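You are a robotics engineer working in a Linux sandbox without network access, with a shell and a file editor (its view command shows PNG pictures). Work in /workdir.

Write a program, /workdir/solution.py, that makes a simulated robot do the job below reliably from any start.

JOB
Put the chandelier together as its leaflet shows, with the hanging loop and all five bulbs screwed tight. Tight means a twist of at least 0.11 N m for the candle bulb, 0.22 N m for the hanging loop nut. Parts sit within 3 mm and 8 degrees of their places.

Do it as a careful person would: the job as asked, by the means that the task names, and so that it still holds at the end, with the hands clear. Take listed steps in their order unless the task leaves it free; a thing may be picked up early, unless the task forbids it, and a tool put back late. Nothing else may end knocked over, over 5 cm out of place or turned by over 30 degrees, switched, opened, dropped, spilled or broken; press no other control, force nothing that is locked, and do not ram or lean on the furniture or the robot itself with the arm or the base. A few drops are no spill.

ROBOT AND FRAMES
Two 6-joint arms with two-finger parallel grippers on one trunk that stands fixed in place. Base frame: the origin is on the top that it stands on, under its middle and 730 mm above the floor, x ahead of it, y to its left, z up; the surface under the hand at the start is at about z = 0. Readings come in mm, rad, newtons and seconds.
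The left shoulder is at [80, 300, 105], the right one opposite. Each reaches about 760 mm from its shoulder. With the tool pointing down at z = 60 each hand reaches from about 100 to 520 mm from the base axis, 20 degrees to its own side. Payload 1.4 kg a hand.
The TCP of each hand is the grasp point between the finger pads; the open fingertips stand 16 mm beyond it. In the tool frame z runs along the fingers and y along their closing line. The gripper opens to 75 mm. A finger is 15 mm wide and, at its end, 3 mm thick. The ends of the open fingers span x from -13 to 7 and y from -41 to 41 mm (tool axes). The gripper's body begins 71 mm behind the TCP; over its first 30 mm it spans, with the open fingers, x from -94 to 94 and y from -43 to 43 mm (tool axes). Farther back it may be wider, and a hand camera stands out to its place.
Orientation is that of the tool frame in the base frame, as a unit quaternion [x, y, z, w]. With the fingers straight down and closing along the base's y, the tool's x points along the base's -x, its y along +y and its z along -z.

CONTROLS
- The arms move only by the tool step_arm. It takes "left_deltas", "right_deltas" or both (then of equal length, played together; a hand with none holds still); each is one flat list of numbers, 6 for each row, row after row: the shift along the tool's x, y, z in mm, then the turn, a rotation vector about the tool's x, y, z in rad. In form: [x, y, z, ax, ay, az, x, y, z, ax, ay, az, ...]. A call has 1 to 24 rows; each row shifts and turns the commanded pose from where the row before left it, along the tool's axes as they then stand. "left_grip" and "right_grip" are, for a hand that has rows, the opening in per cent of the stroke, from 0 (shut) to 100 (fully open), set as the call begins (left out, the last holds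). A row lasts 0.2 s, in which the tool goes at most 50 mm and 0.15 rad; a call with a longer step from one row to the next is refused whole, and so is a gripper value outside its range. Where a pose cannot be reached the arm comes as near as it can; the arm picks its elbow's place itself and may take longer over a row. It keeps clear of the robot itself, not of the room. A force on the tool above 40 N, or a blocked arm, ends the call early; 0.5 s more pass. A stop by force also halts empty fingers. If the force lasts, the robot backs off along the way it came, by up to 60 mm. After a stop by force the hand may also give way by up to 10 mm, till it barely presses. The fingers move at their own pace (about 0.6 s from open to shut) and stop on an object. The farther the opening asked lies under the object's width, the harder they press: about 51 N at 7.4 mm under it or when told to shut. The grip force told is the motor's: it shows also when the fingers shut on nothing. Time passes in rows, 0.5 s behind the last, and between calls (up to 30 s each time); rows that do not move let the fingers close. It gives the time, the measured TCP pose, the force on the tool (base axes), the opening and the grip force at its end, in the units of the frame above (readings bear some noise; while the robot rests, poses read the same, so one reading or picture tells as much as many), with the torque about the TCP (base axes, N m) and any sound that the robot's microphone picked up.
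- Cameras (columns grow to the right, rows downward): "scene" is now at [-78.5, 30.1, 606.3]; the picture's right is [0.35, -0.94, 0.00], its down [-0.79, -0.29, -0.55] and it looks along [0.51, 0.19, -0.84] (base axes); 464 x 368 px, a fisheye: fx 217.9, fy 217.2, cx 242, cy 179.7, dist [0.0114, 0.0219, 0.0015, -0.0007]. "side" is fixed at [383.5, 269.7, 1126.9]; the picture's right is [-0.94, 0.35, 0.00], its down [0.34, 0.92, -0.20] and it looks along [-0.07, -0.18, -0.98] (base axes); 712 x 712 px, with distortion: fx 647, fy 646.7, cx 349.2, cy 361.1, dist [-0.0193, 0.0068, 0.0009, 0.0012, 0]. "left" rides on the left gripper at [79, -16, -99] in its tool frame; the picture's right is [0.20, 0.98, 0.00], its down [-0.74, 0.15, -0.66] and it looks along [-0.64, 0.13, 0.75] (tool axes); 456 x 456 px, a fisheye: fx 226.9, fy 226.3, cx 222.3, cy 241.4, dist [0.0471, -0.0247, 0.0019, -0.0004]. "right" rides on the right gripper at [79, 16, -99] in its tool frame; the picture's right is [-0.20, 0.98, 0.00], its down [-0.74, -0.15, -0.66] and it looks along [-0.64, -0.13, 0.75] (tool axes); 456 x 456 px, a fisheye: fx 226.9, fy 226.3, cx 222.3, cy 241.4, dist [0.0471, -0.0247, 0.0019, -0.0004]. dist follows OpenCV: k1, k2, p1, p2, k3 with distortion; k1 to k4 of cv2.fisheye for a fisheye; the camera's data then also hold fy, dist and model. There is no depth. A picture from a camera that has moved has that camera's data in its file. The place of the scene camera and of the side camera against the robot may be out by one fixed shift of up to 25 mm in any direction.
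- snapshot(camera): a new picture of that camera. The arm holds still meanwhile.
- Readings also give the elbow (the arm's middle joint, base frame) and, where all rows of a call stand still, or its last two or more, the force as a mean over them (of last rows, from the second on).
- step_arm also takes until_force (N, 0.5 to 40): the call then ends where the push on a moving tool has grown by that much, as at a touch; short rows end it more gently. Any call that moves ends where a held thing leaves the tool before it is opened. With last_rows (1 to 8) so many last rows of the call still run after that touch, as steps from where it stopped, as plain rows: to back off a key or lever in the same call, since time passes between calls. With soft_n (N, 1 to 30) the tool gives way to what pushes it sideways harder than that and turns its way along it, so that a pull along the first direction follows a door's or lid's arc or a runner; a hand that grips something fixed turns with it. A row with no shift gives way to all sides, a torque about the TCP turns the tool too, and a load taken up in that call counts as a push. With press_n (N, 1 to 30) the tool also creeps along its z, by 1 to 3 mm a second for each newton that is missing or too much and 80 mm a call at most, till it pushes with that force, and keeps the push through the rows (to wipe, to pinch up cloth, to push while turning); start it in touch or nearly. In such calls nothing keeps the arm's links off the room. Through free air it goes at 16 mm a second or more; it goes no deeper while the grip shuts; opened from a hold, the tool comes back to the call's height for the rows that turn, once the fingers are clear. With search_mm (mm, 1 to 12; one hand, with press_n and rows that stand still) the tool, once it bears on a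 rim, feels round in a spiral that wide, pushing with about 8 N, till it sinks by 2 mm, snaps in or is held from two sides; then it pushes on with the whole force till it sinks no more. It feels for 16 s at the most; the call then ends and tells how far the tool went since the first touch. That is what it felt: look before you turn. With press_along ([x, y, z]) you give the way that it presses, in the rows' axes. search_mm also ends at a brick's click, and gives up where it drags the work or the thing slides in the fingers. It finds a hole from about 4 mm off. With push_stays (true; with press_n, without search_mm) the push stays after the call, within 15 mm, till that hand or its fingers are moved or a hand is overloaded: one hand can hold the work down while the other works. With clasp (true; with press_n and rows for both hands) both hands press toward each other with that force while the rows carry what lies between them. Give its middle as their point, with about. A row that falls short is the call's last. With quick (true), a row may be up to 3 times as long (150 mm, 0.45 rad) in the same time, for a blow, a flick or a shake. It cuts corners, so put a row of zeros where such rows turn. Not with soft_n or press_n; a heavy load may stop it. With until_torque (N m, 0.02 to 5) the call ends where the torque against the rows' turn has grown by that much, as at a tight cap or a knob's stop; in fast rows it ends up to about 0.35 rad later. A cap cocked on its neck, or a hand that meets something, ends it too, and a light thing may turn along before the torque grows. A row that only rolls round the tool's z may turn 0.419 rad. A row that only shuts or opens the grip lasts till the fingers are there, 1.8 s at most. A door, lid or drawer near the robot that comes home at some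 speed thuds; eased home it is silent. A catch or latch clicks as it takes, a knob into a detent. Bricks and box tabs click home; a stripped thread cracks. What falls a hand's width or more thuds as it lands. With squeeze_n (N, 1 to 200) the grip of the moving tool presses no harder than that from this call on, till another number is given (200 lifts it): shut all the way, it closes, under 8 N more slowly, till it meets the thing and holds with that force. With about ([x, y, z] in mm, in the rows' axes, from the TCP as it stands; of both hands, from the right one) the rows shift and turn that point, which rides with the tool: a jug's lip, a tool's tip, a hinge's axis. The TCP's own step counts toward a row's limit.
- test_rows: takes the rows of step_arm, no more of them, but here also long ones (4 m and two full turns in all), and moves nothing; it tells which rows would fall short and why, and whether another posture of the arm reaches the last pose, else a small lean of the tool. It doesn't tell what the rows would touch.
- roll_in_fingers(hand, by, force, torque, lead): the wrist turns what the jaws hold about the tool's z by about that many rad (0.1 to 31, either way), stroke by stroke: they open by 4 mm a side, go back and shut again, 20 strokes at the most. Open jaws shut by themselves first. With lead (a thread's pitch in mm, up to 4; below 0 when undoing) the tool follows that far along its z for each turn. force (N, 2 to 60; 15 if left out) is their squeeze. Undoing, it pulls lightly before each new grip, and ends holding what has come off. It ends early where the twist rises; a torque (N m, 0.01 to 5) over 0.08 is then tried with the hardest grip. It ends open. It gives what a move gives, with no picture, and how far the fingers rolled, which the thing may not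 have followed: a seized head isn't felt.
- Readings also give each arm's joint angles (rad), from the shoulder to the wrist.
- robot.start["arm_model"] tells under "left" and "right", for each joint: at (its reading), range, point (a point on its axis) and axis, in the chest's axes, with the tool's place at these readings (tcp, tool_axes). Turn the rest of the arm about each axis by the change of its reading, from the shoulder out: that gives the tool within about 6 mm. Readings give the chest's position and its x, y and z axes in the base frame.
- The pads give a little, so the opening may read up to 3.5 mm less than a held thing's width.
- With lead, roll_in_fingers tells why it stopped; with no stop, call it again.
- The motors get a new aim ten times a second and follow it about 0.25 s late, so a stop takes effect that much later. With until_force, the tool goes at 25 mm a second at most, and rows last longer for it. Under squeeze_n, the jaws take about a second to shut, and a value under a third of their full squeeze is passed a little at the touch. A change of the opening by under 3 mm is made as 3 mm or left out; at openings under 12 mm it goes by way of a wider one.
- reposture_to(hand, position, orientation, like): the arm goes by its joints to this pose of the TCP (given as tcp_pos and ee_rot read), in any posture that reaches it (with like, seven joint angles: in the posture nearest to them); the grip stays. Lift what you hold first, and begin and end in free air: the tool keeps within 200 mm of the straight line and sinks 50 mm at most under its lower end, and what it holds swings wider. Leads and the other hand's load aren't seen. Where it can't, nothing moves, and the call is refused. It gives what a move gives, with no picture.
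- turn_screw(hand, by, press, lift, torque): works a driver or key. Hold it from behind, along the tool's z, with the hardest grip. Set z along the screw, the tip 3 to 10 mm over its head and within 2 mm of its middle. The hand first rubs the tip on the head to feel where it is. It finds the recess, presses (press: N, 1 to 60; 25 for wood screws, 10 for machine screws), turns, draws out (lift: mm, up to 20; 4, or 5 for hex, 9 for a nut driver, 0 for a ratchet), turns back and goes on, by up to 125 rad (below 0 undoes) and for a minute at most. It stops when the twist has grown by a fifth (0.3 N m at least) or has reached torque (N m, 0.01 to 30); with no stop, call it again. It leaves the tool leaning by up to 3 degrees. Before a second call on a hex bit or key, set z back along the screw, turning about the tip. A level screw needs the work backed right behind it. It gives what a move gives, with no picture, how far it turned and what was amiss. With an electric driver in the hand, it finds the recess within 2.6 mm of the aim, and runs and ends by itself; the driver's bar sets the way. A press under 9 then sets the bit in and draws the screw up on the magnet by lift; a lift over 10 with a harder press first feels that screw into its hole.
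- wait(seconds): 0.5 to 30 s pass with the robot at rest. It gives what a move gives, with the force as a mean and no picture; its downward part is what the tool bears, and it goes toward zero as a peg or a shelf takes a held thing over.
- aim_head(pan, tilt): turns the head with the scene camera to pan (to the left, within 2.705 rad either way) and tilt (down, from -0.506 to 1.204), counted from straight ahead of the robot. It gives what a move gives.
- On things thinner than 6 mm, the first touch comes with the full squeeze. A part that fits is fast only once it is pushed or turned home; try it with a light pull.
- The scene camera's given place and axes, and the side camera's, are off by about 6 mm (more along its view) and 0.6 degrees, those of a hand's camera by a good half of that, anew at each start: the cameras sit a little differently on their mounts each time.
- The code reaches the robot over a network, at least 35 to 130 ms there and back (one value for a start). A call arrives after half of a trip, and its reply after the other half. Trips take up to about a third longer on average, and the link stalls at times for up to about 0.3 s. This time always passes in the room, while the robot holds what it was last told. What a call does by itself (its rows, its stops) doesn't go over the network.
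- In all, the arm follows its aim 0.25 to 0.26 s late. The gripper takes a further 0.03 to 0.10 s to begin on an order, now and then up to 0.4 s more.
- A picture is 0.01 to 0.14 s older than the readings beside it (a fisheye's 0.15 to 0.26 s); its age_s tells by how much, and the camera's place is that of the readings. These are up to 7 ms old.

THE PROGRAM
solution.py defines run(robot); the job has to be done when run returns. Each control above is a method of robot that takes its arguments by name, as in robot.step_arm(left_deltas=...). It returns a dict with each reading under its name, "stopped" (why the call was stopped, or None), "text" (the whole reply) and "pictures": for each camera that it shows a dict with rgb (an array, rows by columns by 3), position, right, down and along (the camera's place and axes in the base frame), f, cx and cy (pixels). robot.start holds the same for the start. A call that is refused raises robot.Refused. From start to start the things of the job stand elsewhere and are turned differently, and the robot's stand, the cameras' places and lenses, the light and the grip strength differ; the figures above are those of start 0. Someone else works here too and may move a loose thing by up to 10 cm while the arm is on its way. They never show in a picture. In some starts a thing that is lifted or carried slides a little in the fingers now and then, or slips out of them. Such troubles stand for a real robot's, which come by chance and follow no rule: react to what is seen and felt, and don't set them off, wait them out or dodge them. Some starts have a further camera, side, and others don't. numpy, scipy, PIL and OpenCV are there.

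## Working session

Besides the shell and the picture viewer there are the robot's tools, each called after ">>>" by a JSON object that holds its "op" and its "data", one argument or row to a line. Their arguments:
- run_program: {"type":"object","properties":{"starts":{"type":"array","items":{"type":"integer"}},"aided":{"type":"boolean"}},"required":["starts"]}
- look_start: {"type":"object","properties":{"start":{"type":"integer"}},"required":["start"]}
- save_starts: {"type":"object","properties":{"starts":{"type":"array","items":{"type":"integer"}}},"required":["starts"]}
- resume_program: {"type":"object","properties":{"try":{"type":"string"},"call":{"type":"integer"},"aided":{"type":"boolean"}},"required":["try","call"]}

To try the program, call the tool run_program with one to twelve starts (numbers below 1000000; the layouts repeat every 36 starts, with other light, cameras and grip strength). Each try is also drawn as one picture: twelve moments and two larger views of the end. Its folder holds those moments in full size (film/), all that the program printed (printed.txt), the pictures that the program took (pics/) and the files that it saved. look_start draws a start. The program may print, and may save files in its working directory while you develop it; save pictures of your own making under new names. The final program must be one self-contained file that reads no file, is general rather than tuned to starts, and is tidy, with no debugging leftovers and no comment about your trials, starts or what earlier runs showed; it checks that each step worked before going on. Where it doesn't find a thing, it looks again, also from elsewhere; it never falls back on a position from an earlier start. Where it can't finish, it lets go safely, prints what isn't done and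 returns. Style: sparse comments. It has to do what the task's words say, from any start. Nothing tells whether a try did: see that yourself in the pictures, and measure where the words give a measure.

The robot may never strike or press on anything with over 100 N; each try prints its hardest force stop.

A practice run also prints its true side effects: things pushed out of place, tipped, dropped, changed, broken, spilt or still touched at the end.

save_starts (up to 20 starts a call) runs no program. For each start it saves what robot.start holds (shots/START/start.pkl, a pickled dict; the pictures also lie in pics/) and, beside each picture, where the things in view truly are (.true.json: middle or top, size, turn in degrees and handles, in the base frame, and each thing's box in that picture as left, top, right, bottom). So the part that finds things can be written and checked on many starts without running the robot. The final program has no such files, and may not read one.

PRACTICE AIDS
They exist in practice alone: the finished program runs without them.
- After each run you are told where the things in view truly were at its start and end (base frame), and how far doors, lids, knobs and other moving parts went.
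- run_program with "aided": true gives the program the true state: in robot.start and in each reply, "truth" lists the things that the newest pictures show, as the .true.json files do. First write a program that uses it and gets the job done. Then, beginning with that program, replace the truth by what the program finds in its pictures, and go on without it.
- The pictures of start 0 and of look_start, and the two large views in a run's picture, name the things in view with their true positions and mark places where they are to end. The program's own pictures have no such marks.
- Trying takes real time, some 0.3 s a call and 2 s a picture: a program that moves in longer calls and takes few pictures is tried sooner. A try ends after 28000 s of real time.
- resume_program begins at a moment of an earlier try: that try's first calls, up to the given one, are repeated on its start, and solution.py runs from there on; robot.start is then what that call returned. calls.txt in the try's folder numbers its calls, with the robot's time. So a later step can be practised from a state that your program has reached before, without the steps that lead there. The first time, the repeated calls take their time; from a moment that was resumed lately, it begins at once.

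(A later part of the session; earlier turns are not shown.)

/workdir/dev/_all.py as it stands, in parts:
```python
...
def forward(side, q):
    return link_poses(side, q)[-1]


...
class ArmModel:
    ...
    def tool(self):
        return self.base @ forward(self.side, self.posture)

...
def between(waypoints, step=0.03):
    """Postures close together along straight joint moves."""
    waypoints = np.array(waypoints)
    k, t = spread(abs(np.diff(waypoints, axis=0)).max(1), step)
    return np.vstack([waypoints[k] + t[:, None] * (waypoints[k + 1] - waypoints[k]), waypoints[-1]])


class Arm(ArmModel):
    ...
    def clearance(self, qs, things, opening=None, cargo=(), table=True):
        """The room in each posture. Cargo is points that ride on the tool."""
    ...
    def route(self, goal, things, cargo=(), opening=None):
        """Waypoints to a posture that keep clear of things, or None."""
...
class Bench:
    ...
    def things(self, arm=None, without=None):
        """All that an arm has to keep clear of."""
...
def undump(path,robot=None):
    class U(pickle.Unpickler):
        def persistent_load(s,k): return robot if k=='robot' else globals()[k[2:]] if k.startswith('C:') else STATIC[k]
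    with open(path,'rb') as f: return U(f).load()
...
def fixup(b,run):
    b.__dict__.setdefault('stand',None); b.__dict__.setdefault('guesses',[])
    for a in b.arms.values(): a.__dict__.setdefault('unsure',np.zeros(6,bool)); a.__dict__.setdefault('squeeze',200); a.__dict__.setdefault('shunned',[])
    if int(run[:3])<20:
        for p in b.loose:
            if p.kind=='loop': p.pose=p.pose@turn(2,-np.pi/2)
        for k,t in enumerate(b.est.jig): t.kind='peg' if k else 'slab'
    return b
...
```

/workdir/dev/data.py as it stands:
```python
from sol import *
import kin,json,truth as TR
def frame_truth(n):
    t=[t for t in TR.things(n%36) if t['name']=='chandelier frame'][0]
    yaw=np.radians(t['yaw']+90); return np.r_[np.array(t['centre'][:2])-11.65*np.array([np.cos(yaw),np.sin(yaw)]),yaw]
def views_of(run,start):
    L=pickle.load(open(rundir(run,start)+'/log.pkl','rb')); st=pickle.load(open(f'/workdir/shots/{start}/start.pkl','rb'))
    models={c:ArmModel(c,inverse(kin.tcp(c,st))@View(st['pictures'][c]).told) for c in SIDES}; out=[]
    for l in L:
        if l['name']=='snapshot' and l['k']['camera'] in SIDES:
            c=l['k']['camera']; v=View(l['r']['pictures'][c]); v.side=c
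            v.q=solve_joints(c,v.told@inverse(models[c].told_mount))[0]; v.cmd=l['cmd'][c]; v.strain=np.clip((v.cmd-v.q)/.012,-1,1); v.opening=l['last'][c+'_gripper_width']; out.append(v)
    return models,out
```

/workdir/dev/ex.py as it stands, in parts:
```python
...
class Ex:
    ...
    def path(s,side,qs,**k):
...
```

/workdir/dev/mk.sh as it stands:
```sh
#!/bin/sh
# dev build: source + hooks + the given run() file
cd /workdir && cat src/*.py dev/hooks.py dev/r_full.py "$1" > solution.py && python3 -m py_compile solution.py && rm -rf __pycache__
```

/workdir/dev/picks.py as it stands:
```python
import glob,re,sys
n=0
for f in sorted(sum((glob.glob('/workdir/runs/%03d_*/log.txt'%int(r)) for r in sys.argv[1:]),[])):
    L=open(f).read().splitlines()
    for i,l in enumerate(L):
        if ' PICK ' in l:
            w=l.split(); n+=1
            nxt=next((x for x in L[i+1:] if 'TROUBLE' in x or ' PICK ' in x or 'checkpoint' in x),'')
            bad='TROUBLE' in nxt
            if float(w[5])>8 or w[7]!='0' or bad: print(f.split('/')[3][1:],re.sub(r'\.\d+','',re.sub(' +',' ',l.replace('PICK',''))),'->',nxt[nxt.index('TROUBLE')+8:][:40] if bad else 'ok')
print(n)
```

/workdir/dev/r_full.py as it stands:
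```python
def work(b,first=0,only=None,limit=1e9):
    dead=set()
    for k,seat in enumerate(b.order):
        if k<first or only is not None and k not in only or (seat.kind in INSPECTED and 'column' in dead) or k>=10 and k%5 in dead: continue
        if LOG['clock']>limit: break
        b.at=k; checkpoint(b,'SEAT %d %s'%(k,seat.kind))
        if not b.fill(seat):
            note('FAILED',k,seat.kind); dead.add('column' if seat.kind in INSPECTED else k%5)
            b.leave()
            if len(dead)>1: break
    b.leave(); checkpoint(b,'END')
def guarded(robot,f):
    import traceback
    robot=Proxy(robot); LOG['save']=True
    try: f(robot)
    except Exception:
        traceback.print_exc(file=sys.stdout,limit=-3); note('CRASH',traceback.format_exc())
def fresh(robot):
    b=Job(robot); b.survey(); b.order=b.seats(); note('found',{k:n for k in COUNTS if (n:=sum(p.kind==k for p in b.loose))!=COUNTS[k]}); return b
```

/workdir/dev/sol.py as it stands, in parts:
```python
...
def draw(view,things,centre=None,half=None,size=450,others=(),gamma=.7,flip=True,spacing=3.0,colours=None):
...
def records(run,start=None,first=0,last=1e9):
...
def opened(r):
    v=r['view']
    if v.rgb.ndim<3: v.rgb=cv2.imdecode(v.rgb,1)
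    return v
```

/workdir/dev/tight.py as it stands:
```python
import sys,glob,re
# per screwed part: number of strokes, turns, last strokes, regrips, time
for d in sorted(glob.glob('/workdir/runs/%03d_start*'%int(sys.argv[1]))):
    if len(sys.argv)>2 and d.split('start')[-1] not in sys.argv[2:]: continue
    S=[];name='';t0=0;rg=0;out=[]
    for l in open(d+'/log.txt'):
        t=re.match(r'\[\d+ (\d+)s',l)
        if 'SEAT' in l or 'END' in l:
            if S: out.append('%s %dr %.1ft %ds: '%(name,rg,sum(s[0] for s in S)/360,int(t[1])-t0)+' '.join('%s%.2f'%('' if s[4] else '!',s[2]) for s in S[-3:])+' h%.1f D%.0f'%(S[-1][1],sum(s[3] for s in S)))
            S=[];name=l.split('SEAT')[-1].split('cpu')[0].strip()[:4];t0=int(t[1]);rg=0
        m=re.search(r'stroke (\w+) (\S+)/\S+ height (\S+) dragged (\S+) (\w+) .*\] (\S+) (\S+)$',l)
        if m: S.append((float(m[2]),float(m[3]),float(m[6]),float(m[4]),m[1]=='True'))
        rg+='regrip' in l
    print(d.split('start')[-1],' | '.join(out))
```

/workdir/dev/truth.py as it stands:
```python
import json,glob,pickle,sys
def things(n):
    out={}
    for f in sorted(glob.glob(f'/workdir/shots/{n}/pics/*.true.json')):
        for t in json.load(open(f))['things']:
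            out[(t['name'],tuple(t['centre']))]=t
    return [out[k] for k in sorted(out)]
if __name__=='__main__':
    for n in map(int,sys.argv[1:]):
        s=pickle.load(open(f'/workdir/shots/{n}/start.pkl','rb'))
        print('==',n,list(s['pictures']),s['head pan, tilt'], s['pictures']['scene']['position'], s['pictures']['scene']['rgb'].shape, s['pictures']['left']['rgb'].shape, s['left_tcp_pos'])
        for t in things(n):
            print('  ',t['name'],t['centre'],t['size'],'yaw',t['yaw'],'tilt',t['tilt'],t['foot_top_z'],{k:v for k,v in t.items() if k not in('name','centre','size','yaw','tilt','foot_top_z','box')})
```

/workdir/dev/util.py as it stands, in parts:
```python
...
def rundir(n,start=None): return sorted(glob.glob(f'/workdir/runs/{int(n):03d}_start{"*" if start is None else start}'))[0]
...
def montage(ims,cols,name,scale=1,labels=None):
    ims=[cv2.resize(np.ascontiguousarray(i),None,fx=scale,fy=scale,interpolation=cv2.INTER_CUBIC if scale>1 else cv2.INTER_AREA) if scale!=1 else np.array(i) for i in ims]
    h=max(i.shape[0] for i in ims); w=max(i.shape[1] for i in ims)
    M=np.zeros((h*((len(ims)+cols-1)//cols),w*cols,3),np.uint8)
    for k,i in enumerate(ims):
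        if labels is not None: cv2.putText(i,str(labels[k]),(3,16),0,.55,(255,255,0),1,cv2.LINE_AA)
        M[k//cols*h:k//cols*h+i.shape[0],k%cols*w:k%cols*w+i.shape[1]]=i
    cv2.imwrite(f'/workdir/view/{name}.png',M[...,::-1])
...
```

>>> {"op": "run_program", "data": {
  "starts": [48,49,50,51,52,53,54,55]
}}

```text
start 48: the program ran to its end; ended at 1533 s after 736 calls; force stops 0; side effects: chandelier sleeve is still touched; picture: runs/028_start48/film.png
truly, at the start (base frame, mm): chandelier frame middle [397.0, 90.0, 115.0], turned -90.0 degrees; brass drip cup middle [485.0, 465.0, 27.0], turned -90.0 degrees; candle sleeve middle [155.0, 426.0, 12.0], turned -98.0 degrees; brass drip cup middle [485.0, 380.0, 27.0], turned -90.0 degrees; candle sleeve middle [330.0, 281.0, 40.0], turned 129.0 degrees; brass drip cup middle [485.0, 295.0, 27.0], turned -90.0 degrees; candle sleeve middle [279.0, 262.0, 40.0], turned 38.0 degrees; brass drip cup middle [400.0, 465.0, 27.0], turned -90.0 degrees; candle sleeve middle [206.0, 471.0, 40.0], turned -72.0 degrees; brass drip cup middle [400.0, 380.0, 27.0], turned -90.0 degrees; candle sleeve middle [143.0, 349.0, 12.0], turned -79.0 degrees; brass column foot middle [178.0, -110.0, 15.0], turned -100.0 degrees; wooden column vase middle [517.0, -375.0, 25.0], turned -112.0 degrees; green column ball middle [486.0, -81.0, 29.0], turned -96.0 degrees; brass column neck middle [415.0, -306.0, 20.0], turned -71.0 degrees; candle bulb middle [252.0, -96.0, 29.0], turned -6.0 degrees
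truly, at the end (base frame, mm): chandelier frame middle [366.0, 95.0, 115.0], turned -110.0 degrees; brass drip cup middle [350.0, -23.0, 99.0], turned -175.0 degrees; candle sleeve middle [155.0, 426.0, 12.0], turned -98.0 degrees; brass drip cup middle [469.0, 57.0, 99.0], turned 170.0 degrees; candle sleeve middle [470.0, 57.0, 123.0], turned 21.0 degrees; brass drip cup middle [430.0, 195.0, 99.0], turned -140.0 degrees; candle sleeve middle [351.0, -23.0, 123.0], turned -29.0 degrees; brass drip cup middle [287.0, 200.0, 99.0], turned -156.0 degrees; candle sleeve middle [420.0, 202.0, 200.0], turned -131.0 degrees; brass drip cup middle [238.0, 65.0, 99.0], turned -173.0 degrees; candle sleeve middle [143.0, 349.0, 12.0], turned -79.0 degrees; brass column foot middle [355.0, 99.0, 95.0], turned 22.0 degrees; wooden column vase middle [355.0, 99.0, 128.0], turned -74.0 degrees; green column ball middle [356.0, 99.0, 170.0], turned -112.0 degrees; brass column neck middle [356.0, 99.0, 194.0], turned -168.0 degrees; candle bulb middle [254.0, -85.0, 28.0], turned 67.0 degrees
cup: stopped in row 9 (left hand): the held thing left the tool; the commanded pose is now the measured one
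Traceback (most recent call last):
  File "solution.py", line 2059, in put_on
    if self.enter(arm, eyes, seat):
       ~~~~~~~~~~^^^^^^^^^^^^^^^^^
  File "solution.py", line 2008, in enter
    if not self.check_hold(arm, eyes, count % 10 == 0 and len(eyes) > 1) and seat.depth:
           ~~~~~~~~~~~~~~~^^^^^^^^^^^^^^^^^^^^^^^^^^^^^^^^^^^^^^^^^^^^^^
  File "solution.py", line 1961, in check_hold
    note("refind", [v.share for v in views], score_at(part, views, self.things()), score, untwist(inverse(arm.tool) @ found.pose @ inverse(part.pose) @ arm.tool))
                    ^^^^^^^
AttributeError: 'View' object has no attribute 'share'. Did you mean: 'state'?

start 49: the program ran to its end; ended at 3643 s after 1896 calls; force stops 0; side effects: none; picture: runs/028_start49/film.png
truly, at the start (base frame, mm): chandelier frame middle [406.0, -89.0, 115.0], turned -89.0 degrees; brass drip cup middle [487.0, 287.0, 27.0], turned -89.0 degrees; candle sleeve middle [428.0, 83.0, 40.0], turned -82.0 degrees; brass drip cup middle [489.0, 202.0, 27.0], turned -89.0 degrees; candle sleeve middle [223.0, 84.0, 40.0], turned -14.0 degrees; brass drip cup middle [490.0, 117.0, 27.0], turned -89.0 degrees; candle sleeve middle [221.0, 39.0, 40.0], turned 105.0 degrees; brass drip cup middle [402.0, 286.0, 27.0], turned -89.0 degrees; candle sleeve middle [157.0, 168.0, 12.0], turned -89.0 degrees; brass drip cup middle [404.0, 201.0, 27.0], turned -89.0 degrees; candle sleeve middle [351.0, 95.0, 40.0], turned 79.0 degrees; brass column foot middle [238.0, -510.0, 20.0], turned -172.0 degrees; wooden column vase middle [457.0, -458.0, 37.0], turned -4.0 degrees; green column ball middle [482.0, -358.0, 29.0], turned -87.0 degrees; brass column neck middle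 [440.0, -566.0, 8.0], turned -102.0 degrees; candle bulb middle [262.0, -291.0, 29.0], turned 172.0 degrees
truly, at the end (base frame, mm): chandelier frame middle [404.0, -86.0, 115.0], turned -93.0 degrees; brass drip cup middle [434.0, 29.0, 99.0], turned -132.0 degrees; candle sleeve middle [290.0, -153.0, 123.0], turned -97.0 degrees; brass drip cup middle [424.0, -202.0, 99.0], turned -102.0 degrees; candle sleeve middle [434.0, 29.0, 123.0], turned -6.0 degrees; brass drip cup middle [514.0, -91.0, 99.0], turned -99.0 degrees; candle sleeve middle [425.0, -203.0, 123.0], turned 55.0 degrees; brass drip cup middle [291.0, -153.0, 99.0], turned -138.0 degrees; candle sleeve middle [296.0, -9.0, 123.0], turned -130.0 degrees; brass drip cup middle [297.0, -10.0, 99.0], turned 154.0 degrees; candle sleeve middle [514.0, -91.0, 123.0], turned 75.0 degrees; brass column foot middle [392.0, -85.0, 95.0], turned -175.0 degrees; wooden column vase middle [392.0, -84.0, 128.0], turned 38.0 degrees; green column ball middle [392.0, -85.0, 170.0], turned -32.0 degrees; brass column neck middle [392.0, -85.0, 194.0], turned -109.0 degrees; candle bulb middle [514.0, -91.0, 184.0], turned -103.0 degrees
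cup: stopped in row 9 (right hand): the held thing left the tool; the commanded pose is now the measured one
cup: stopped in row 9 (left hand): the held thing left the tool; the commanded pose is now the measured one
cup: no room to grip
cup: the cup has rolled away
bulb: stopped in row 9 (right hand): the held thing left the tool; the commanded pose is now the measured one

start 50: the program ran to its end; ended at 3022 s after 1590 calls; force stops 0; side effects: none; picture: runs/028_start50/film.png
truly, at the start (base frame, mm): chandelier frame middle [406.0, 94.0, 115.0], turned -90.0 degrees; brass drip cup middle [493.0, 469.0, 27.0], turned -90.0 degrees; candle sleeve middle [208.0, 344.0, 40.0], turned 80.0 degrees; brass drip cup middle [493.0, 384.0, 27.0], turned -90.0 degrees; candle sleeve middle [241.0, 163.0, 40.0], turned -18.0 degrees; brass drip cup middle [494.0, 299.0, 27.0], turned -90.0 degrees; candle sleeve middle [259.0, 310.0, 40.0], turned 86.0 degrees; brass drip cup middle [408.0, 469.0, 27.0], turned -90.0 degrees; candle sleeve middle [246.0, 465.0, 40.0], turned -54.0 degrees; brass drip cup middle [408.0, 384.0, 27.0], turned -90.0 degrees; candle sleeve middle [216.0, 247.0, 40.0], turned 58.0 degrees; brass column foot middle [566.0, -200.0, 15.0], turned -2.0 degrees; wooden column vase middle [241.0, -350.0, 25.0], turned 115.0 degrees; green column ball middle [249.0, -215.0, 29.0], turned 163.0 degrees; brass column neck middle [195.0, -281.0, 14.0], turned -151.0 degrees; candle bulb middle [345.0, -373.0, 17.0], turned -43.0 degrees
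truly, at the end (base frame, mm): chandelier frame middle [410.0, 99.0, 115.0], turned -93.0 degrees; brass drip cup middle [442.0, 213.0, 99.0], turned -134.0 degrees; candle sleeve middle [297.0, 33.0, 123.0], turned -19.0 degrees; brass drip cup middle [430.0, -19.0, 99.0], turned -153.0 degrees; candle sleeve middle [430.0, -19.0, 123.0], turned -52.0 degrees; brass drip cup middle [520.0, 93.0, 99.0], turned -122.0 degrees; candle sleeve middle [442.0, 213.0, 123.0], turned 35.0 degrees; brass drip cup middle [304.0, 176.0, 99.0], turned -150.0 degrees; candle sleeve middle [521.0, 93.0, 123.0], turned -128.0 degrees; brass drip cup middle [296.0, 32.0, 99.0], turned -156.0 degrees; candle sleeve middle [303.0, 176.0, 123.0], turned 2.0 degrees; brass column foot middle [398.0, 99.0, 95.0], turned 81.0 degrees; wooden column vase middle [398.0, 99.0, 128.0], turned 122.0 degrees; green column ball middle [398.0, 99.0, 170.0], turned -132.0 degrees; brass column neck middle [398.0, 99.0, 194.0], turned -58.0 degrees; candle bulb middle [430.0, -19.0, 184.0], turned -161.0 degrees
bulb: the grip missed

start 51: the program ran to its end; ended at 2947 s after 1542 calls; force stops 0; side effects: none; picture: runs/028_start51/film.png
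truly, at the start (base frame, mm): chandelier frame middle [401.0, 114.0, 115.0], turned -92.0 degrees; brass drip cup middle [501.0, 486.0, 27.0], turned -92.0 degrees; candle sleeve middle [267.0, 330.0, 40.0], turned 139.0 degrees; brass drip cup middle [498.0, 401.0, 27.0], turned -92.0 degrees; candle sleeve middle [211.0, 186.0, 40.0], turned -66.0 degrees; brass drip cup middle [496.0, 316.0, 27.0], turned -92.0 degrees; candle sleeve middle [172.0, 363.0, 12.0], turned 88.0 degrees; brass drip cup middle [416.0, 488.0, 27.0], turned -92.0 degrees; candle sleeve middle [349.0, 306.0, 40.0], turned 85.0 degrees; brass drip cup middle [413.0, 403.0, 27.0], turned -92.0 degrees; candle sleeve middle [172.0, 443.0, 12.0], turned -88.0 degrees; brass column foot middle [537.0, -177.0, 18.0], turned 120.0 degrees; wooden column vase middle [360.0, -99.0, 37.0], turned -4.0 degrees; green column ball middle [285.0, -299.0, 29.0], turned -139.0 degrees; brass column neck middle [179.0, -248.0, 15.0], turned 154.0 degrees; candle bulb middle [452.0, -157.0, 29.0], turned -43.0 degrees
truly, at the end (base frame, mm): chandelier frame middle [401.0, 116.0, 115.0], turned -97.0 degrees; brass drip cup middle [414.0, -2.0, 99.0], turned -116.0 degrees; candle sleeve middle [440.0, 228.0, 123.0], turned 94.0 degrees; brass drip cup middle [440.0, 228.0, 99.0], turned -115.0 degrees; candle sleeve middle [414.0, -2.0, 123.0], turned -133.0 degrees; brass drip cup middle [283.0, 57.0, 99.0], turned -124.0 degrees; candle sleeve middle [283.0, 57.0, 123.0], turned -25.0 degrees; brass drip cup middle [510.0, 104.0, 99.0], turned -147.0 degrees; candle sleeve middle [510.0, 104.0, 123.0], turned 101.0 degrees; brass drip cup middle [300.0, 199.0, 99.0], turned -131.0 degrees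; candle sleeve middle [300.0, 199.0, 123.0], turned -142.0 degrees; brass column foot middle [390.0, 117.0, 95.0], turned 147.0 degrees; wooden column vase middle [389.0, 117.0, 128.0], turned 7.0 degrees; green column ball middle [390.0, 117.0, 170.0], turned -156.0 degrees; brass column neck middle [390.0, 117.0, 194.0], turned -91.0 degrees; candle bulb middle [300.0, 200.0, 184.0], turned 89.0 degrees
loop: the arm fell short

start 52: the program ran to its end; ended at 2920 s after 1482 calls; force stops 0; side effects: none; picture: runs/028_start52/film.png
truly, at the start (base frame, mm): chandelier frame middle [410.0, 63.0, 115.0], turned 88.0 degrees; brass drip cup middle [485.0, 465.0, 27.0], turned -90.0 degrees; candle sleeve middle [253.0, 498.0, 40.0], turned 11.0 degrees; brass drip cup middle [485.0, 380.0, 27.0], turned -90.0 degrees; candle sleeve middle [208.0, 153.0, 40.0], turned -10.0 degrees; brass drip cup middle [485.0, 295.0, 27.0], turned -90.0 degrees; candle sleeve middle [196.0, 452.0, 40.0], turned -6.0 degrees; brass drip cup middle [400.0, 465.0, 27.0], turned -90.0 degrees; candle sleeve middle [364.0, 278.0, 40.0], turned -167.0 degrees; brass drip cup middle [400.0, 380.0, 27.0], turned -90.0 degrees; candle sleeve middle [161.0, 546.0, 12.0], turned -151.0 degrees; brass column foot middle [168.0, -176.0, 8.0], turned 52.0 degrees; wooden column vase middle [574.0, -331.0, 25.0], turned 163.0 degrees; green column ball middle [215.0, -328.0, 29.0], turned 132.0 degrees; brass column neck middle [166.0, -88.0, 8.0], turned 83.0 degrees; candle bulb middle [405.0, -349.0, 16.0], turned 82.0 degrees
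truly, at the end (base frame, mm): chandelier frame middle [409.0, 63.0, 115.0], turned 85.0 degrees; brass drip cup middle [374.0, -50.0, 99.0], turned -160.0 degrees; candle sleeve middle [513.0, -17.0, 123.0], turned -67.0 degrees; brass drip cup middle [526.0, 125.0, 99.0], turned -112.0 degrees; candle sleeve middle [394.0, 181.0, 123.0], turned 5.0 degrees; brass drip cup middle [393.0, 182.0, 99.0], turned -110.0 degrees; candle sleeve middle [374.0, -50.0, 123.0], turned -136.0 degrees; brass drip cup middle [299.0, 73.0, 99.0], turned -168.0 degrees; candle sleeve middle [525.0, 125.0, 123.0], turned -178.0 degrees; brass drip cup middle [514.0, -18.0, 99.0], turned -172.0 degrees; candle sleeve middle [299.0, 73.0, 123.0], turned 78.0 degrees; brass column foot middle [421.0, 63.0, 95.0], turned 162.0 degrees; wooden column vase middle [421.0, 62.0, 128.0], turned 168.0 degrees; green column ball middle [421.0, 62.0, 170.0], turned -155.0 degrees; brass column neck middle [421.0, 62.0, 194.0], turned 176.0 degrees; candle bulb middle [299.0, 73.0, 184.0], turned 18.0 degrees

start 53: the program ran to its end; ended at 3374 s after 1917 calls; force stops 0; side effects: none; picture: runs/028_start53/film.png
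truly, at the start (base frame, mm): chandelier frame middle [397.0, 90.0, 115.0], turned -90.0 degrees; brass drip cup middle [485.0, 465.0, 27.0], turned -90.0 degrees; candle sleeve middle [240.0, 335.0, 40.0], turned 15.0 degrees; brass drip cup middle [485.0, 380.0, 27.0], turned -90.0 degrees; candle sleeve middle [217.0, 421.0, 40.0], turned 117.0 degrees; brass drip cup middle [485.0, 295.0, 27.0], turned -90.0 degrees; candle sleeve middle [207.0, 97.0, 40.0], turned -31.0 degrees; brass drip cup middle [400.0, 465.0, 27.0], turned -90.0 degrees; candle sleeve middle [341.0, 278.0, 40.0], turned -105.0 degrees; brass drip cup middle [400.0, 380.0, 27.0], turned -90.0 degrees; candle sleeve middle [209.0, 377.0, 40.0], turned -168.0 degrees; brass column foot middle [436.0, -95.0, 20.0], turned 178.0 degrees; wooden column vase middle [321.0, -407.0, 18.0], turned -8.0 degrees; green column ball middle [376.0, -372.0, 17.0], turned -104.0 degrees; brass column neck middle [361.0, -233.0, 20.0], turned -176.0 degrees; candle bulb middle [256.0, -126.0, 29.0], turned -66.0 degrees
truly, at the end (base frame, mm): chandelier frame middle [403.0, 88.0, 115.0], turned -90.0 degrees; brass drip cup middle [429.0, -28.0, 99.0], turned -163.0 degrees; candle sleeve middle [428.0, 204.0, 123.0], turned -36.0 degrees; brass drip cup middle [513.0, 89.0, 99.0], turned -144.0 degrees; candle sleeve middle [293.0, 16.0, 123.0], turned 8.0 degrees; brass drip cup middle [428.0, 204.0, 99.0], turned -107.0 degrees; candle sleeve middle [429.0, -28.0, 123.0], turned -33.0 degrees; brass drip cup middle [293.0, 160.0, 99.0], turned 171.0 degrees; candle sleeve middle [513.0, 88.0, 123.0], turned -157.0 degrees; brass drip cup middle [293.0, 17.0, 99.0], turned -152.0 degrees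; candle sleeve middle [292.0, 159.0, 123.0], turned 84.0 degrees; brass column foot middle [391.0, 88.0, 95.0], turned -164.0 degrees; wooden column vase middle [391.0, 88.0, 128.0], turned 139.0 degrees; green column ball middle [391.0, 89.0, 170.0], turned -64.0 degrees; brass column neck middle [391.0, 88.0, 194.0], turned -152.0 degrees; candle bulb middle [429.0, -28.0, 184.0], turned -111.0 degrees
bulb: it is held the wrong way
bulb: the arm fell short

start 54: the program ran to its end; ended at 3348 s after 1825 calls; force stops 0; side effects: none; picture: runs/028_start54/film.png
truly, at the start (base frame, mm): chandelier frame middle [397.0, 90.0, 115.0], turned -90.0 degrees; brass drip cup middle [485.0, 465.0, 27.0], turned -90.0 degrees; candle sleeve middle [236.0, 293.0, 40.0], turned 96.0 degrees; brass drip cup middle [485.0, 380.0, 27.0], turned -90.0 degrees; candle sleeve middle [563.0, 534.0, 12.0], turned 120.0 degrees; brass drip cup middle [485.0, 295.0, 27.0], turned -90.0 degrees; candle sleeve middle [203.0, 91.0, 40.0], turned 83.0 degrees; brass drip cup middle [400.0, 465.0, 27.0], turned -90.0 degrees; candle sleeve middle [229.0, 472.0, 40.0], turned -136.0 degrees; brass drip cup middle [400.0, 380.0, 27.0], turned -90.0 degrees; candle sleeve middle [157.0, 389.0, 12.0], turned -79.0 degrees; brass column foot middle [231.0, -351.0, 15.0], turned 142.0 degrees; wooden column vase middle [568.0, -303.0, 25.0], turned -110.0 degrees; green column ball middle [264.0, -221.0, 29.0], turned 118.0 degrees; brass column neck middle [420.0, -125.0, 20.0], turned 64.0 degrees; candle bulb middle [438.0, -195.0, 30.0], turned 45.0 degrees
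truly, at the end (base frame, mm): chandelier frame middle [398.0, 89.0, 115.0], turned -89.0 degrees; brass drip cup middle [423.0, 205.0, 99.0], turned -127.0 degrees; candle sleeve middle [423.0, 205.0, 123.0], turned 55.0 degrees; brass drip cup middle [508.0, 90.0, 99.0], turned -129.0 degrees; candle sleeve middle [287.0, 159.0, 123.0], turned -106.0 degrees; brass drip cup middle [426.0, -27.0, 99.0], turned -127.0 degrees; candle sleeve middle [509.0, 90.0, 123.0], turned 109.0 degrees; brass drip cup middle [288.0, 159.0, 99.0], turned -142.0 degrees; candle sleeve middle [426.0, -27.0, 123.0], turned 119.0 degrees; brass drip cup middle [289.0, 16.0, 99.0], turned -157.0 degrees; candle sleeve middle [289.0, 16.0, 123.0], turned -84.0 degrees; brass column foot middle [386.0, 88.0, 95.0], turned -92.0 degrees; wooden column vase middle [387.0, 89.0, 128.0], turned -49.0 degrees; green column ball middle [387.0, 89.0, 170.0], turned -133.0 degrees; brass column neck middle [387.0, 89.0, 194.0], turned 83.0 degrees; candle bulb middle [287.0, 159.0, 184.0], turned -151.0 degrees
ball: stopped in row 9 (left hand): the held thing left the tool; the commanded pose is now the measured one
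bulb: stopped in row 9 (right hand): the held thing left the tool; the commanded pose is now the measured one
bulb: the grip missed

start 55: the program ran to its end; ended at 3450 s after 1884 calls; force stops 1, the hardest at 40 N; side effects: none; picture: runs/028_start55/film.png
truly, at the start (base frame, mm): chandelier frame middle [376.0, 107.0, 115.0], turned 92.0 degrees; brass drip cup middle [477.0, 468.0, 27.0], turned -90.0 degrees; candle sleeve middle [256.0, 511.0, 40.0], turned 159.0 degrees; brass drip cup middle [477.0, 383.0, 27.0], turned -90.0 degrees; candle sleeve middle [312.0, 558.0, 12.0], turned 179.0 degrees; brass drip cup middle [477.0, 298.0, 27.0], turned -90.0 degrees; candle sleeve middle [199.0, 123.0, 40.0], turned -28.0 degrees; brass drip cup middle [392.0, 468.0, 27.0], turned -90.0 degrees; candle sleeve middle [167.0, 544.0, 12.0], turned -135.0 degrees; brass drip cup middle [392.0, 383.0, 27.0], turned -90.0 degrees; candle sleeve middle [335.0, 281.0, 40.0], turned 142.0 degrees; brass column foot middle [226.0, -128.0, 20.0], turned 47.0 degrees; wooden column vase middle [322.0, -322.0, 37.0], turned -67.0 degrees; green column ball middle [398.0, -309.0, 29.0], turned 159.0 degrees; brass column neck middle [335.0, -191.0, 20.0], turned 120.0 degrees; candle bulb middle [438.0, -91.0, 29.0], turned -69.0 degrees
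truly, at the end (base frame, mm): chandelier frame middle [374.0, 110.0, 115.0], turned 90.0 degrees; brass drip cup middle [349.0, -6.0, 99.0], turned -156.0 degrees; candle sleeve middle [485.0, 39.0, 123.0], turned 86.0 degrees; brass drip cup middle [484.0, 39.0, 99.0], turned -110.0 degrees; candle sleeve middle [265.0, 110.0, 123.0], turned 153.0 degrees; brass drip cup middle [484.0, 182.0, 99.0], turned -104.0 degrees; candle sleeve middle [484.0, 182.0, 123.0], turned -14.0 degrees; brass drip cup middle [265.0, 110.0, 99.0], turned -159.0 degrees; candle sleeve middle [348.0, 226.0, 123.0], turned 111.0 degrees; brass drip cup middle [348.0, 226.0, 99.0], turned -123.0 degrees; candle sleeve middle [349.0, -6.0, 123.0], turned 93.0 degrees; brass column foot middle [387.0, 110.0, 95.0], turned 80.0 degrees; wooden column vase middle [386.0, 111.0, 128.0], turned -62.0 degrees; green column ball middle [387.0, 110.0, 170.0], turned 67.0 degrees; brass column neck middle [387.0, 110.0, 194.0], turned 131.0 degrees; candle bulb middle [484.0, 182.0, 184.0], turned -24.0 degrees
ball: stopped in row 8 (right hand): the held thing left the tool; the commanded pose is now the measured one
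sleeve: stopped in row 7 (left hand): the held thing left the tool; the commanded pose is now the measured one
bulb: it can't be made out in the fingers
bulb: it is held the wrong way
bulb: stopped in row 2 (right hand): the force on the tool passed its limit at 40 N (the readings are from after the stop); the commanded pose is now the measured one
```

```bash
cd /workdir; python3 dev/picks.py 28; python3 dev/tight.py 28; grep -h "checkpoint END" runs/028*/log.txt; ls runs/028_start48 | grep -c views
```

```text
28_start48 [475 1066s] cup left 0 direct 0 [491 297 27. ] 22 -> stopped in row 9 (left hand): the held t
28_start49 [475 983s] cup right 0 direct 0 [394 198 27. ] 45 -> stopped in row 9 (right hand): the held 
28_start49 [638 1285s] cup left 17 relay 6 [425 168 11] 150 -> stopped in row 9 (left hand): the held t
28_start49 [698 1416s] cup right 10 relay 6 [411 165 12] -135 -> no room to grip
28_start49 [747 1538s] cup right 10 relay 6 [412 166 12] -135 -> the cup has rolled away
28_start49 [1581 2965s] bulb right 3 relay 0 [ 586 -503 16] 127 -> stopped in row 9 (right hand): the held 
28_start50 [1299 2413s] bulb right 1 direct 0 [ 581 -263 16] 90 -> the grip missed
28_start51 [268 582s] loop right 5 direct 0 [ 261 -147 23] 90 -> the arm fell short
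28_start52 [234 512s] loop right 9 relay 0 [ 430 -126 22] -60 -> ok
28_start53 [879 1525s] bulb right 5 direct 0 [ 142 -251 16] 60 -> it is held the wrong way
28_start53 [1580 2705s] bulb right 1 direct 0 [ 517 -367 15] 90 -> the arm fell short
28_start54 [141 319s] ball left 0 direct 0 [ 268 -218 30] 37 -> stopped in row 9 (left hand): the held t
28_start54 [1190 2098s] bulb right 1 direct 0 [ 495 -370 17] 75 -> stopped in row 9 (right hand): the held 
28_start54 [1513 2730s] bulb right 1 direct 0 [ 412 -347 16] 90 -> the grip missed
28_start55 [168 339s] ball right 0 direct 0 [ 383 -317 29] 45 -> stopped in row 8 (right hand): the held 
28_start55 [925 1644s] sleeve left 3 direct 0 [315 551 12] -52 -> stopped in row 7 (left hand): the held t
28_start55 [1230 2152s] bulb left 0 direct 0 [ 388 -250 61 ] 52 -> it can't be made out in the fingers
28_start55 [1694 3043s] bulb right 4 direct 0 [ 127 -266 16] 67 -> stopped in row 2 (right hand): the force
189
48 4 lo 12r 4.1t 438s: 0.21 0.19 0.63 h0.3 D3
49 4 lo 12r 4.1t 453s: 0.14 0.46 0.73 h0.3 D1 | 15 b 19r 3.0t 316s: 0.28 0.29 0.77 h0.6 D-1 | 16 b 9r 3.0t 261s: 0.27 0.29 0.55 h0.7 D1 | 17 b 8r 3.0t 299s: 0.24 0.34 0.48 h0.7 D3 | 18 b 8r 3.0t 389s: 0.33 0.33 0.77 h0.7 D2 | 19 b 9r 3.0t 289s: 0.28 0.35 0.46 h0.7 D1
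50 4 lo 12r 4.1t 428s: 0.44 0.37 0.66 h0.2 D-2 | 15 b 18r 3.0t 348s: 0.18 0.32 0.68 h0.5 D-0 | 16 b 9r 3.0t 223s: 0.21 0.33 0.74 h0.7 D1 | 17 b 9r 3.0t 260s: 0.27 0.34 0.89 h0.7 D1 | 18 b 8r 3.1t 333s: 0.30 0.35 0.83 h0.7 D5 | 19 b 8r 3.0t 276s: 0.28 0.30 0.63 h0.8 D-0
51 4 lo 13r 4.1t 408s: 0.23 0.36 0.59 h0.1 D-1 | 15 b 22r 3.0t 368s: 0.28 0.32 0.98 h0.3 D-0 | 16 b 9r 3.0t 219s: 0.24 0.32 0.69 h0.7 D2 | 17 b 9r 3.0t 238s: 0.23 0.23 0.87 h0.6 D3 | 18 b 9r 3.1t 254s: 0.14 0.25 0.47 h0.8 D3 | 19 b 8r 3.1t 236s: 0.24 0.30 0.81 h0.6 D1
52 4 lo 14r 4.2t 466s: 0.40 0.51 0.63 h0.2 D2 | 15 b 12r 3.0t 266s: 0.20 0.26 0.42 h0.7 D-0 | 16 b 12r 3.0t 248s: 0.31 0.31 0.61 h0.6 D2 | 17 b 8r 3.0t 223s: 0.28 0.35 0.89 h0.8 D1 | 18 b 8r 3.0t 248s: 0.18 0.29 0.57 h1.1 D2 | 19 b 8r 3.0t 324s: 0.30 0.32 0.57 h0.7 D1
53 4 lo 13r 4.0t 424s: 0.20 0.34 0.53 h0.2 D-3 | 15 b 27r 3.1t 605s: 0.18 0.30 0.75 h0.5 D-0 | 16 b 8r 3.1t 252s: 0.29 0.31 0.78 h0.6 D1 | 17 b 8r 3.1t 323s: 0.30 0.34 0.78 h0.8 D-2 | 18 b 8r 3.0t 359s: 0.27 0.32 0.57 h0.8 D6 | 19 b 8r 3.0t 310s: 0.31 0.31 0.70 h0.8 D0
54 4 lo 13r 4.0t 457s: 0.19 0.44 0.54 h0.1 D-2 | 15 b 18r 3.1t 360s: 0.29 0.34 0.81 h0.5 D-0 | 16 b 9r 3.0t 338s: 0.21 0.29 0.83 h0.6 D3 | 17 b 8r 3.0t 294s: 0.19 0.30 0.51 h0.8 D-0 | 18 b 8r 3.0t 333s: 0.24 0.30 0.63 h0.7 D2 | 19 b 9r 3.0t 285s: 0.33 0.34 0.58 h0.8 D0
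55 4 lo 13r 3.8t 444s: 0.32 0.49 0.65 h0.2 D1 | 15 b 11r 3.0t 247s: 0.30 0.30 0.79 h0.6 D-0 | 16 b 11r 3.0t 474s: 0.23 0.29 0.85 h0.6 D-0 | 17 b 8r 3.0t 214s: 0.24 0.31 0.78 h0.8 D0 | 18 b 10r 3.0t 255s: 0.14 0.27 0.62 h0.8 D2 | 19 b 9r 3.0t 407s: 0.25 0.33 0.63 h0.7 D-0
[1896 3643s] checkpoint END cpu 1152
[1590 3022s] checkpoint END cpu 859
[1542 2946s] checkpoint END cpu 820
[1482 2920s] checkpoint END cpu 772
[1917 3374s] checkpoint END cpu 889
[1825 3348s] checkpoint END cpu 930
[1884 3450s] checkpoint END cpu 975
5
```

```bash
cd /workdir && cat > dev/lf <<'E'
#!/bin/bash
/workdir/dev/lg $1 $2 $3 $4 400 | grep -v -E "guess|${5:-zzz}" | sed -E 's/np.float64\(([0-9]\...?)[0-9]*\)/\1/g' | cut -c1-135
E
chmod +x dev/lf; grep -E "enter|stroke" runs/028_start48/log.txt | awk 'NR%14==0' | sed -E 's/ +/ /g' | grep -o -E "^\[[0-9]+|\[3[0-9][0-9]\.[^]]*\]" | paste -s | tr '\t' ' '; dev/lf 28 48 690 740
```

```text
[199 [392.85 92.28 1.26] [304 [392.75 92.41 1.26] [364 [391.5 91.51 1.27] [423 [391.16 92.85 1.25] [593 [390.97 92.61 1.24] [681 [391.03 92.77 1.25]
[691 1451s] seated [-0.03 0.2 -0.51 -0. -0. 0. ] [True, True]
[691 1451s] checkpoint SEAT 11 sleeve cpu 542
[691 1451s] PICK sleeve left 0.47 direct 0 [285.77 263.22 40.55] 37.50
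[694 1464s] take 14 [ 0.14 0.15 -0.44 0. 0. 0. ]
[696 1467s] take 0 [-0.13 -0.09 0.07 -0. 0. 0. ]
[698 1469s] grasp error [ 0.61 1.6 0.66 0. -0. 0. ]
[700 1470s] grasp error [-0.97 -0.25 1.1 -0. -0. 0.01]
[701 1474s] width 24.10 25
[703 1476s] in hand [ 0.04 0.42 1.22 0.01 -0.02 0.01]
[703 1476s] put on 0.36 release 0.00
[705 1486s] watch 230.00
[707 1486s] refind [0.76, 0.57] 0.51 0.52 [ 0.28 -0.11 -0.26 -0. -0.01 0. ]
[707 1486s] enter [ 1.39 0.78 -20.41] [16.31 17.77] [391.05 92.75 1.25]
[710 1494s] enter [-0.15 -0.12 -2.59] [-3.41 -6.77] [391.06 92.79 1.25]
[713 1497s] enter [0.05 0.63 4.9 ] [ 2.01 10.92] [390.98 93.13 1.25]
[716 1500s] lower 12.30 [-0.51 0.49 -0.04 12.96 14.46 -0. ] [True, True] [391.17 93.23 1.25]
[719 1504s] lower 0.00 [-0.82 0.42 -0.35 0.7 2.4 -0. ] [True, True] [391.12 93.13 1.25]
[723 1508s] seated [-0.29 0.01 -1.03 0. 0. -0. ] [True, True]
[723 1508s] checkpoint SEAT 12 sleeve cpu 561
[723 1508s] PICK sleeve left 0.45 direct 0 [210.38 470.5 42.51] 22.50
[725 1517s] take 14 [-0.02 0.1 -1.11 0.01 -0.01 0. ]
[727 1519s] take 0 [ 0.14 0.29 -0.59 -0. 0. -0. ]
[729 1521s] grasp error [-0.42 1.16 -0.11 0.01 0. 0.01]
[730 1523s] width 24.80 25
[732 1525s] in hand [ 1.55 0.58 0.44 0.01 -0. 0. ]
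[732 1525s] put on 0.32 release 0.00
[734 1533s] watch 300.00
[736 1533s] retry 0 (0.06 220) (0.06 221) (0.35 283) (0.36 285)
[736 1533s] retry 1 (0.06 220) (0.24 245) (0.35 283) (0.37 296)
[736 1533s] retry 2 (0.06 220) (0.09 333) (0.35 283) (0.33 359)
[736 1533s] retry 0 (0.07 426) (0.08 426) (0.42 374) (0.42 371)
[736 1533s] retry 1 (0.07 426) (0.18 393) (0.42 374) (0.42 363)
[736 1533s] retry 2 (0.07 426) (0.11 269) (0.42 374) (0.43 376)
[736 1533s] CRASH Traceback (most recent call last):
```

```bash
cd /workdir && grep -E "^ +(72[0-9]|73[0-6]) " runs/028_start48/moves.txt | cut -c1-60,150-260; ls runs/028_start48/pics | tail -8; python3 - <<'E'
import sys; sys.path.insert(0,'/workdir/dev')
from rep import *
R=records(28,48,722,740); ims=[];lab=[]
for r in R:
    if r['n'] in (723,725,732):
        v=opened(r); o=[r['frame']]+r['mounted']; ims.append(draw(v,o,size=400,others=o,spacing=5)); lab.append('%d %s f%.2f %d'%(r['n'],v.side,*r['sup']['frame']))
for f in sorted(glob.glob('/workdir/runs/028_start48/pics/*.png'))[-2:]:
    ims.append(cv2.resize(cv2.imread(f)[::-1,::-1,::-1],(400,400))); lab.append(f[-14:])
montage(ims,3,'a',labels=lab)
E
```

```text
 721 l v20 F| q -0.71  0.56 -0.56 -0.61 -0.09 -0.13 | go   -  32   -21    23    12    19 | band  7  9 22 20 20 17 | mm [ 0.3 -2.   2.8] [-8.5, 7.6, -6.7]
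 724 l v42 F| q  0.84 -0.39  0.67 -0.68  0.02  0.03 | go  15 -15    20   -20    22    13 | band  7  9 22 21 20 17 | mm [ 0.1 -0.8 -1.3] [3.7, 3.5, 3.4]
 726 l v15 F| q  0.84 -0.39  0.79 -0.81  0.02  0.03 | go      12    20   -19    26   -19 | band  7  9 22 20 21 16 | mm [ 0.2 -0.9 -1.6] [-1.7, 0.8, 3.6]
 728 l v15 c| q  0.84 -0.37  0.84 -0.87  0.02  0.02 | go      14    24   -24   -13   -17 | band  7  9 21 20 21 16 | mm [ 0.7 -0.9  0.4] [1.7, -1.7, 3.4]
 731 l v15 F| q  0.85 -0.40  0.69 -0.69  0.01  0.02 | go     -18   -18    17    18    16 | band  7  9 21 20 21 16 | mm [ 0.1 -0.2  0. ] [-0.8, 1.3, -4.9]
 733 l v30 F| q -0.24  0.27 -0.40 -0.26  0.03  0.08 | go -10  28   -23    20   -21    14 | band  7 10 21 19 21 16 | mm [-1.5 -2.9  0.1] [-8.2, 3.9, -7.0]
 734 r v40 F| q  0.52  0.55 -0.50 -0.85  0.34  0.31 | go  -1  27   -20    24    18    13 | band  9  6 17 26 16 14 | mm [-0.4 -0.7 -4.6] [-10.2, -2.9, -4.7]
780_left.json
780_left.png
783_left.json
783_left.png
786_right.json
786_right.png
787_left.json
787_left.png
```

View /workdir/view/a.png

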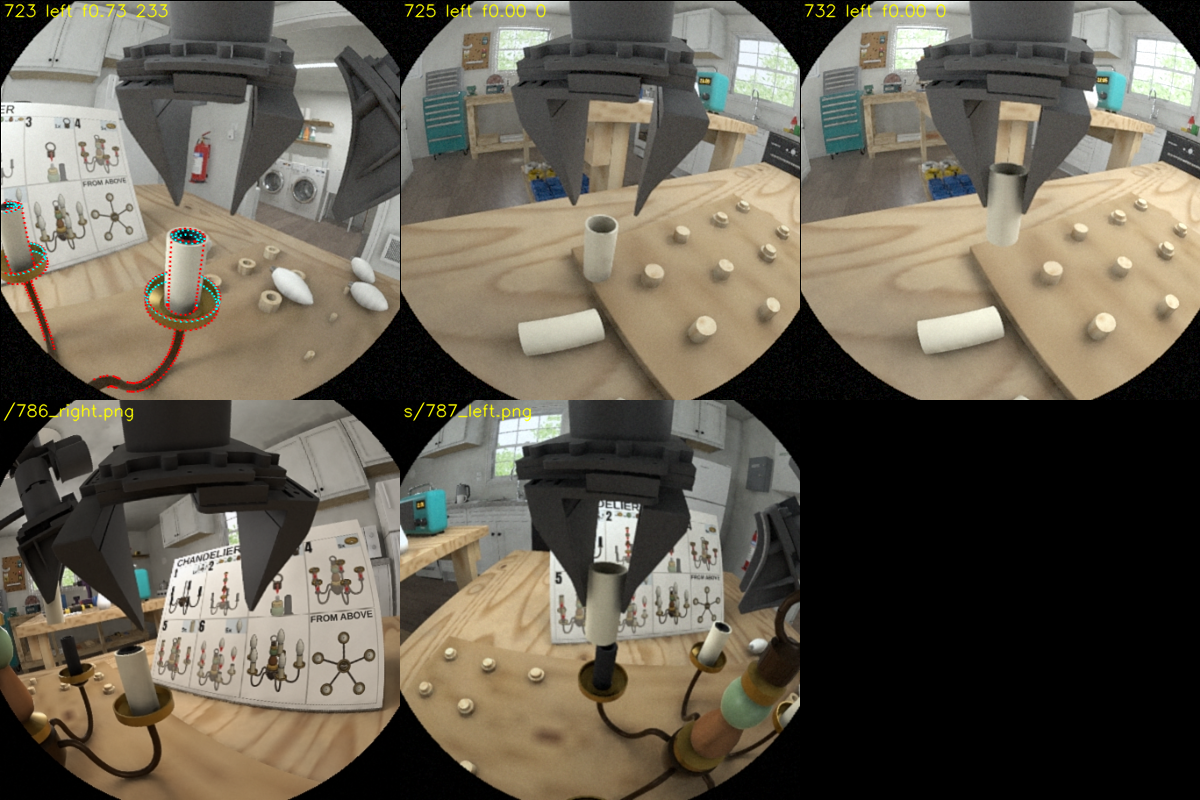

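```bash
cd /workdir && grep -E "^ +(705|72[0-9]|73[0-6]) " runs/028_start48/moves.txt | grep -E " r |724|733" | cut -c1-150; sed -n 723,736p runs/028_start48/calls.txt | paste -s; python3 - <<'E'
import sys; sys.path.insert(0,'/workdir/dev')
from rep import *
b=fixup(undump(rundir(28,48)+'/ck_723.pkl'),'028')
for side,g in (('left',[0.84,-0.39,0.67,-0.68,0.02,0.03]),('right',[0.52,0.55,-0.50,-0.85,0.34,0.31])):
    a=b.arms[side]; print(side,a.posture,a.tool[:3,3],(a.tool@a.mount)[:3,3],a.opening)
    for k in range(3):
        r=a.route(np.array(g),b.things(),(),41 if side=='left' else None); qs=between([a.posture]+r,.12)
        print(len(r),a.clearance(qs,[b.frame,*b.est.mounted]).round())
    print((forward(side,qs)@a.mount)[::2,:3,3].round().tolist())
E
ls runs/028_start48/film
```

```text
 705 r v40 F| q  0.62 -0.27  0.46 -0.90 -0.50 -0.51 | go  1826   229   343  -558  -491  -503 | miss    -3     0    -4    -1     3     1 | lag    10   
 724 l v42 F| q  0.84 -0.39  0.67 -0.68  0.02  0.03 | go  1558  -943  1237   -62   103   157 | miss     2     2     3    -1    -4     7 | lag     7   
 733 l v30 F| q -0.24  0.27 -0.40 -0.26  0.03  0.08 | go -1087   659 -1083   429    24    63 | miss    -9    -4     5    -2     1     3 | lag    -4   
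 734 r v40 F| q  0.52  0.55 -0.50 -0.85  0.34  0.31 | go  -103   821  -956    57   837   818 | miss     1     4     5     2    -4     3 | lag   -10   
723 1508.5 s snapshot	724 1516.8 s step_arm	725 1516.9 s snapshot	726 1519.2 s step_arm	727 1519.2 s snapshot	728 1520.8 s step_arm	729 1520.9 s snapshot	730 1523.0 s step_arm	731 1525.0 s step_arm	732 1525.2 s snapshot	733 1529.7 s step_arm	734 1532.8 s step_arm	735 1532.9 s snapshot	736 1533.0 s snapshot
left [-0.71  0.55 -0.57 -0.62 -0.08 -0.13] [437.9 -41.1 176.4] [343.25  42.01 205.82] 36.0
3 [27. 30. 30. 25. 22. 30. 30. 30. 30. 30. 30. 30. 30. 30. 30. 30. 30. 30. 26.]
3 [30. 30. 30. 30. 30. 30. 30. 30. 30. 30. 30. 30. 30. 30. 30. 30. 29. 26.]
3 [21. 30. 30. 30. 30. 30. 30. 30. 30. 30. 30. 30. 30. 30. 30. 30. 30. 30. 26.]
[[339.0, 44.0, 214.0], [319.0, 48.0, 268.0], [314.0, 74.0, 311.0], [332.0, 161.0, 298.0], [317.0, 249.0, 286.0], [273.0, 323.0, 275.0], [208.0, 375.0, 266.0], [177.0, 382.0, 232.0], [161.0, 377.0, 190.0], [150.0, 369.0, 159.0]]
right [ 0.62 -0.27  0.46 -0.9  -0.5  -0.51] [ 357.04 -157.4   178.68] [ 231.42 -137.01  187.25] 75.1
1 [30. 30. 30. 30. 30. 30. 30. 30. 30.]
1 [30. 30. 30. 30. 30. 30. 30. 30. 30.]
1 [30. 30. 30. 30. 30. 30. 30. 30. 30.]
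[[242.0, -137.0, 189.0], [282.0, -123.0, 207.0], [331.0, -111.0, 213.0], [387.0, -100.0, 205.0], [432.0, -91.0, 192.0]]
00_0s.png
01_43s.png
02_68s.png
03_134s.png
04_206s.png
05_339s.png
06_431s.png
07_650s.png
08_806s.png
09_1114s.png
10_1314s.png
11_1533s.png
```

```bash
cd /workdir && cp solution.py /workdir/dev/sol28.py && cat > dev/r_c.py <<'E'
def run(robot):
    print(robot.start['clock'])
E
sh dev/mk.sh dev/r_c.py
```

```text
(no output)
```

>>> {"op": "resume_program", "data": {
  "try": "028_start48",
  "call": 725
}}

```text
start 48: the program ran to its end; ended at 1517 s after 0 calls; force stops 0; side effects: none; picture: runs/029_start48/film.png
truly, at the start (base frame, mm): chandelier frame middle [397.0, 90.0, 115.0], turned -90.0 degrees; brass drip cup middle [485.0, 465.0, 27.0], turned -90.0 degrees; candle sleeve middle [155.0, 426.0, 12.0], turned -98.0 degrees; brass drip cup middle [485.0, 380.0, 27.0], turned -90.0 degrees; candle sleeve middle [330.0, 281.0, 40.0], turned 129.0 degrees; brass drip cup middle [485.0, 295.0, 27.0], turned -90.0 degrees; candle sleeve middle [279.0, 262.0, 40.0], turned 38.0 degrees; brass drip cup middle [400.0, 465.0, 27.0], turned -90.0 degrees; candle sleeve middle [206.0, 471.0, 40.0], turned -72.0 degrees; brass drip cup middle [400.0, 380.0, 27.0], turned -90.0 degrees; candle sleeve middle [143.0, 349.0, 12.0], turned -79.0 degrees; brass column foot middle [178.0, -110.0, 15.0], turned -100.0 degrees; wooden column vase middle [517.0, -375.0, 25.0], turned -112.0 degrees; green column ball middle [486.0, -81.0, 29.0], turned -96.0 degrees; brass column neck middle [415.0, -306.0, 20.0], turned -71.0 degrees; candle bulb middle [252.0, -96.0, 29.0], turned -6.0 degrees
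truly, at the end (base frame, mm): chandelier frame middle [366.0, 95.0, 115.0], turned -110.0 degrees; brass drip cup middle [350.0, -23.0, 99.0], turned -175.0 degrees; candle sleeve middle [155.0, 426.0, 12.0], turned -98.0 degrees; brass drip cup middle [469.0, 57.0, 99.0], turned 170.0 degrees; candle sleeve middle [470.0, 57.0, 123.0], turned 21.0 degrees; brass drip cup middle [430.0, 195.0, 99.0], turned -140.0 degrees; candle sleeve middle [351.0, -23.0, 123.0], turned -29.0 degrees; brass drip cup middle [287.0, 200.0, 99.0], turned -156.0 degrees; candle sleeve middle [206.0, 470.0, 40.0], turned -72.0 degrees; brass drip cup middle [238.0, 65.0, 99.0], turned -173.0 degrees; candle sleeve middle [143.0, 349.0, 12.0], turned -79.0 degrees; brass column foot middle [355.0, 99.0, 95.0], turned 22.0 degrees; wooden column vase middle [355.0, 99.0, 128.0], turned -74.0 degrees; green column ball middle [356.0, 99.0, 170.0], turned -112.0 degrees; brass column neck middle [356.0, 99.0, 194.0], turned -168.0 degrees; candle bulb middle [254.0, -85.0, 28.0], turned 67.0 degrees
1516.9
```

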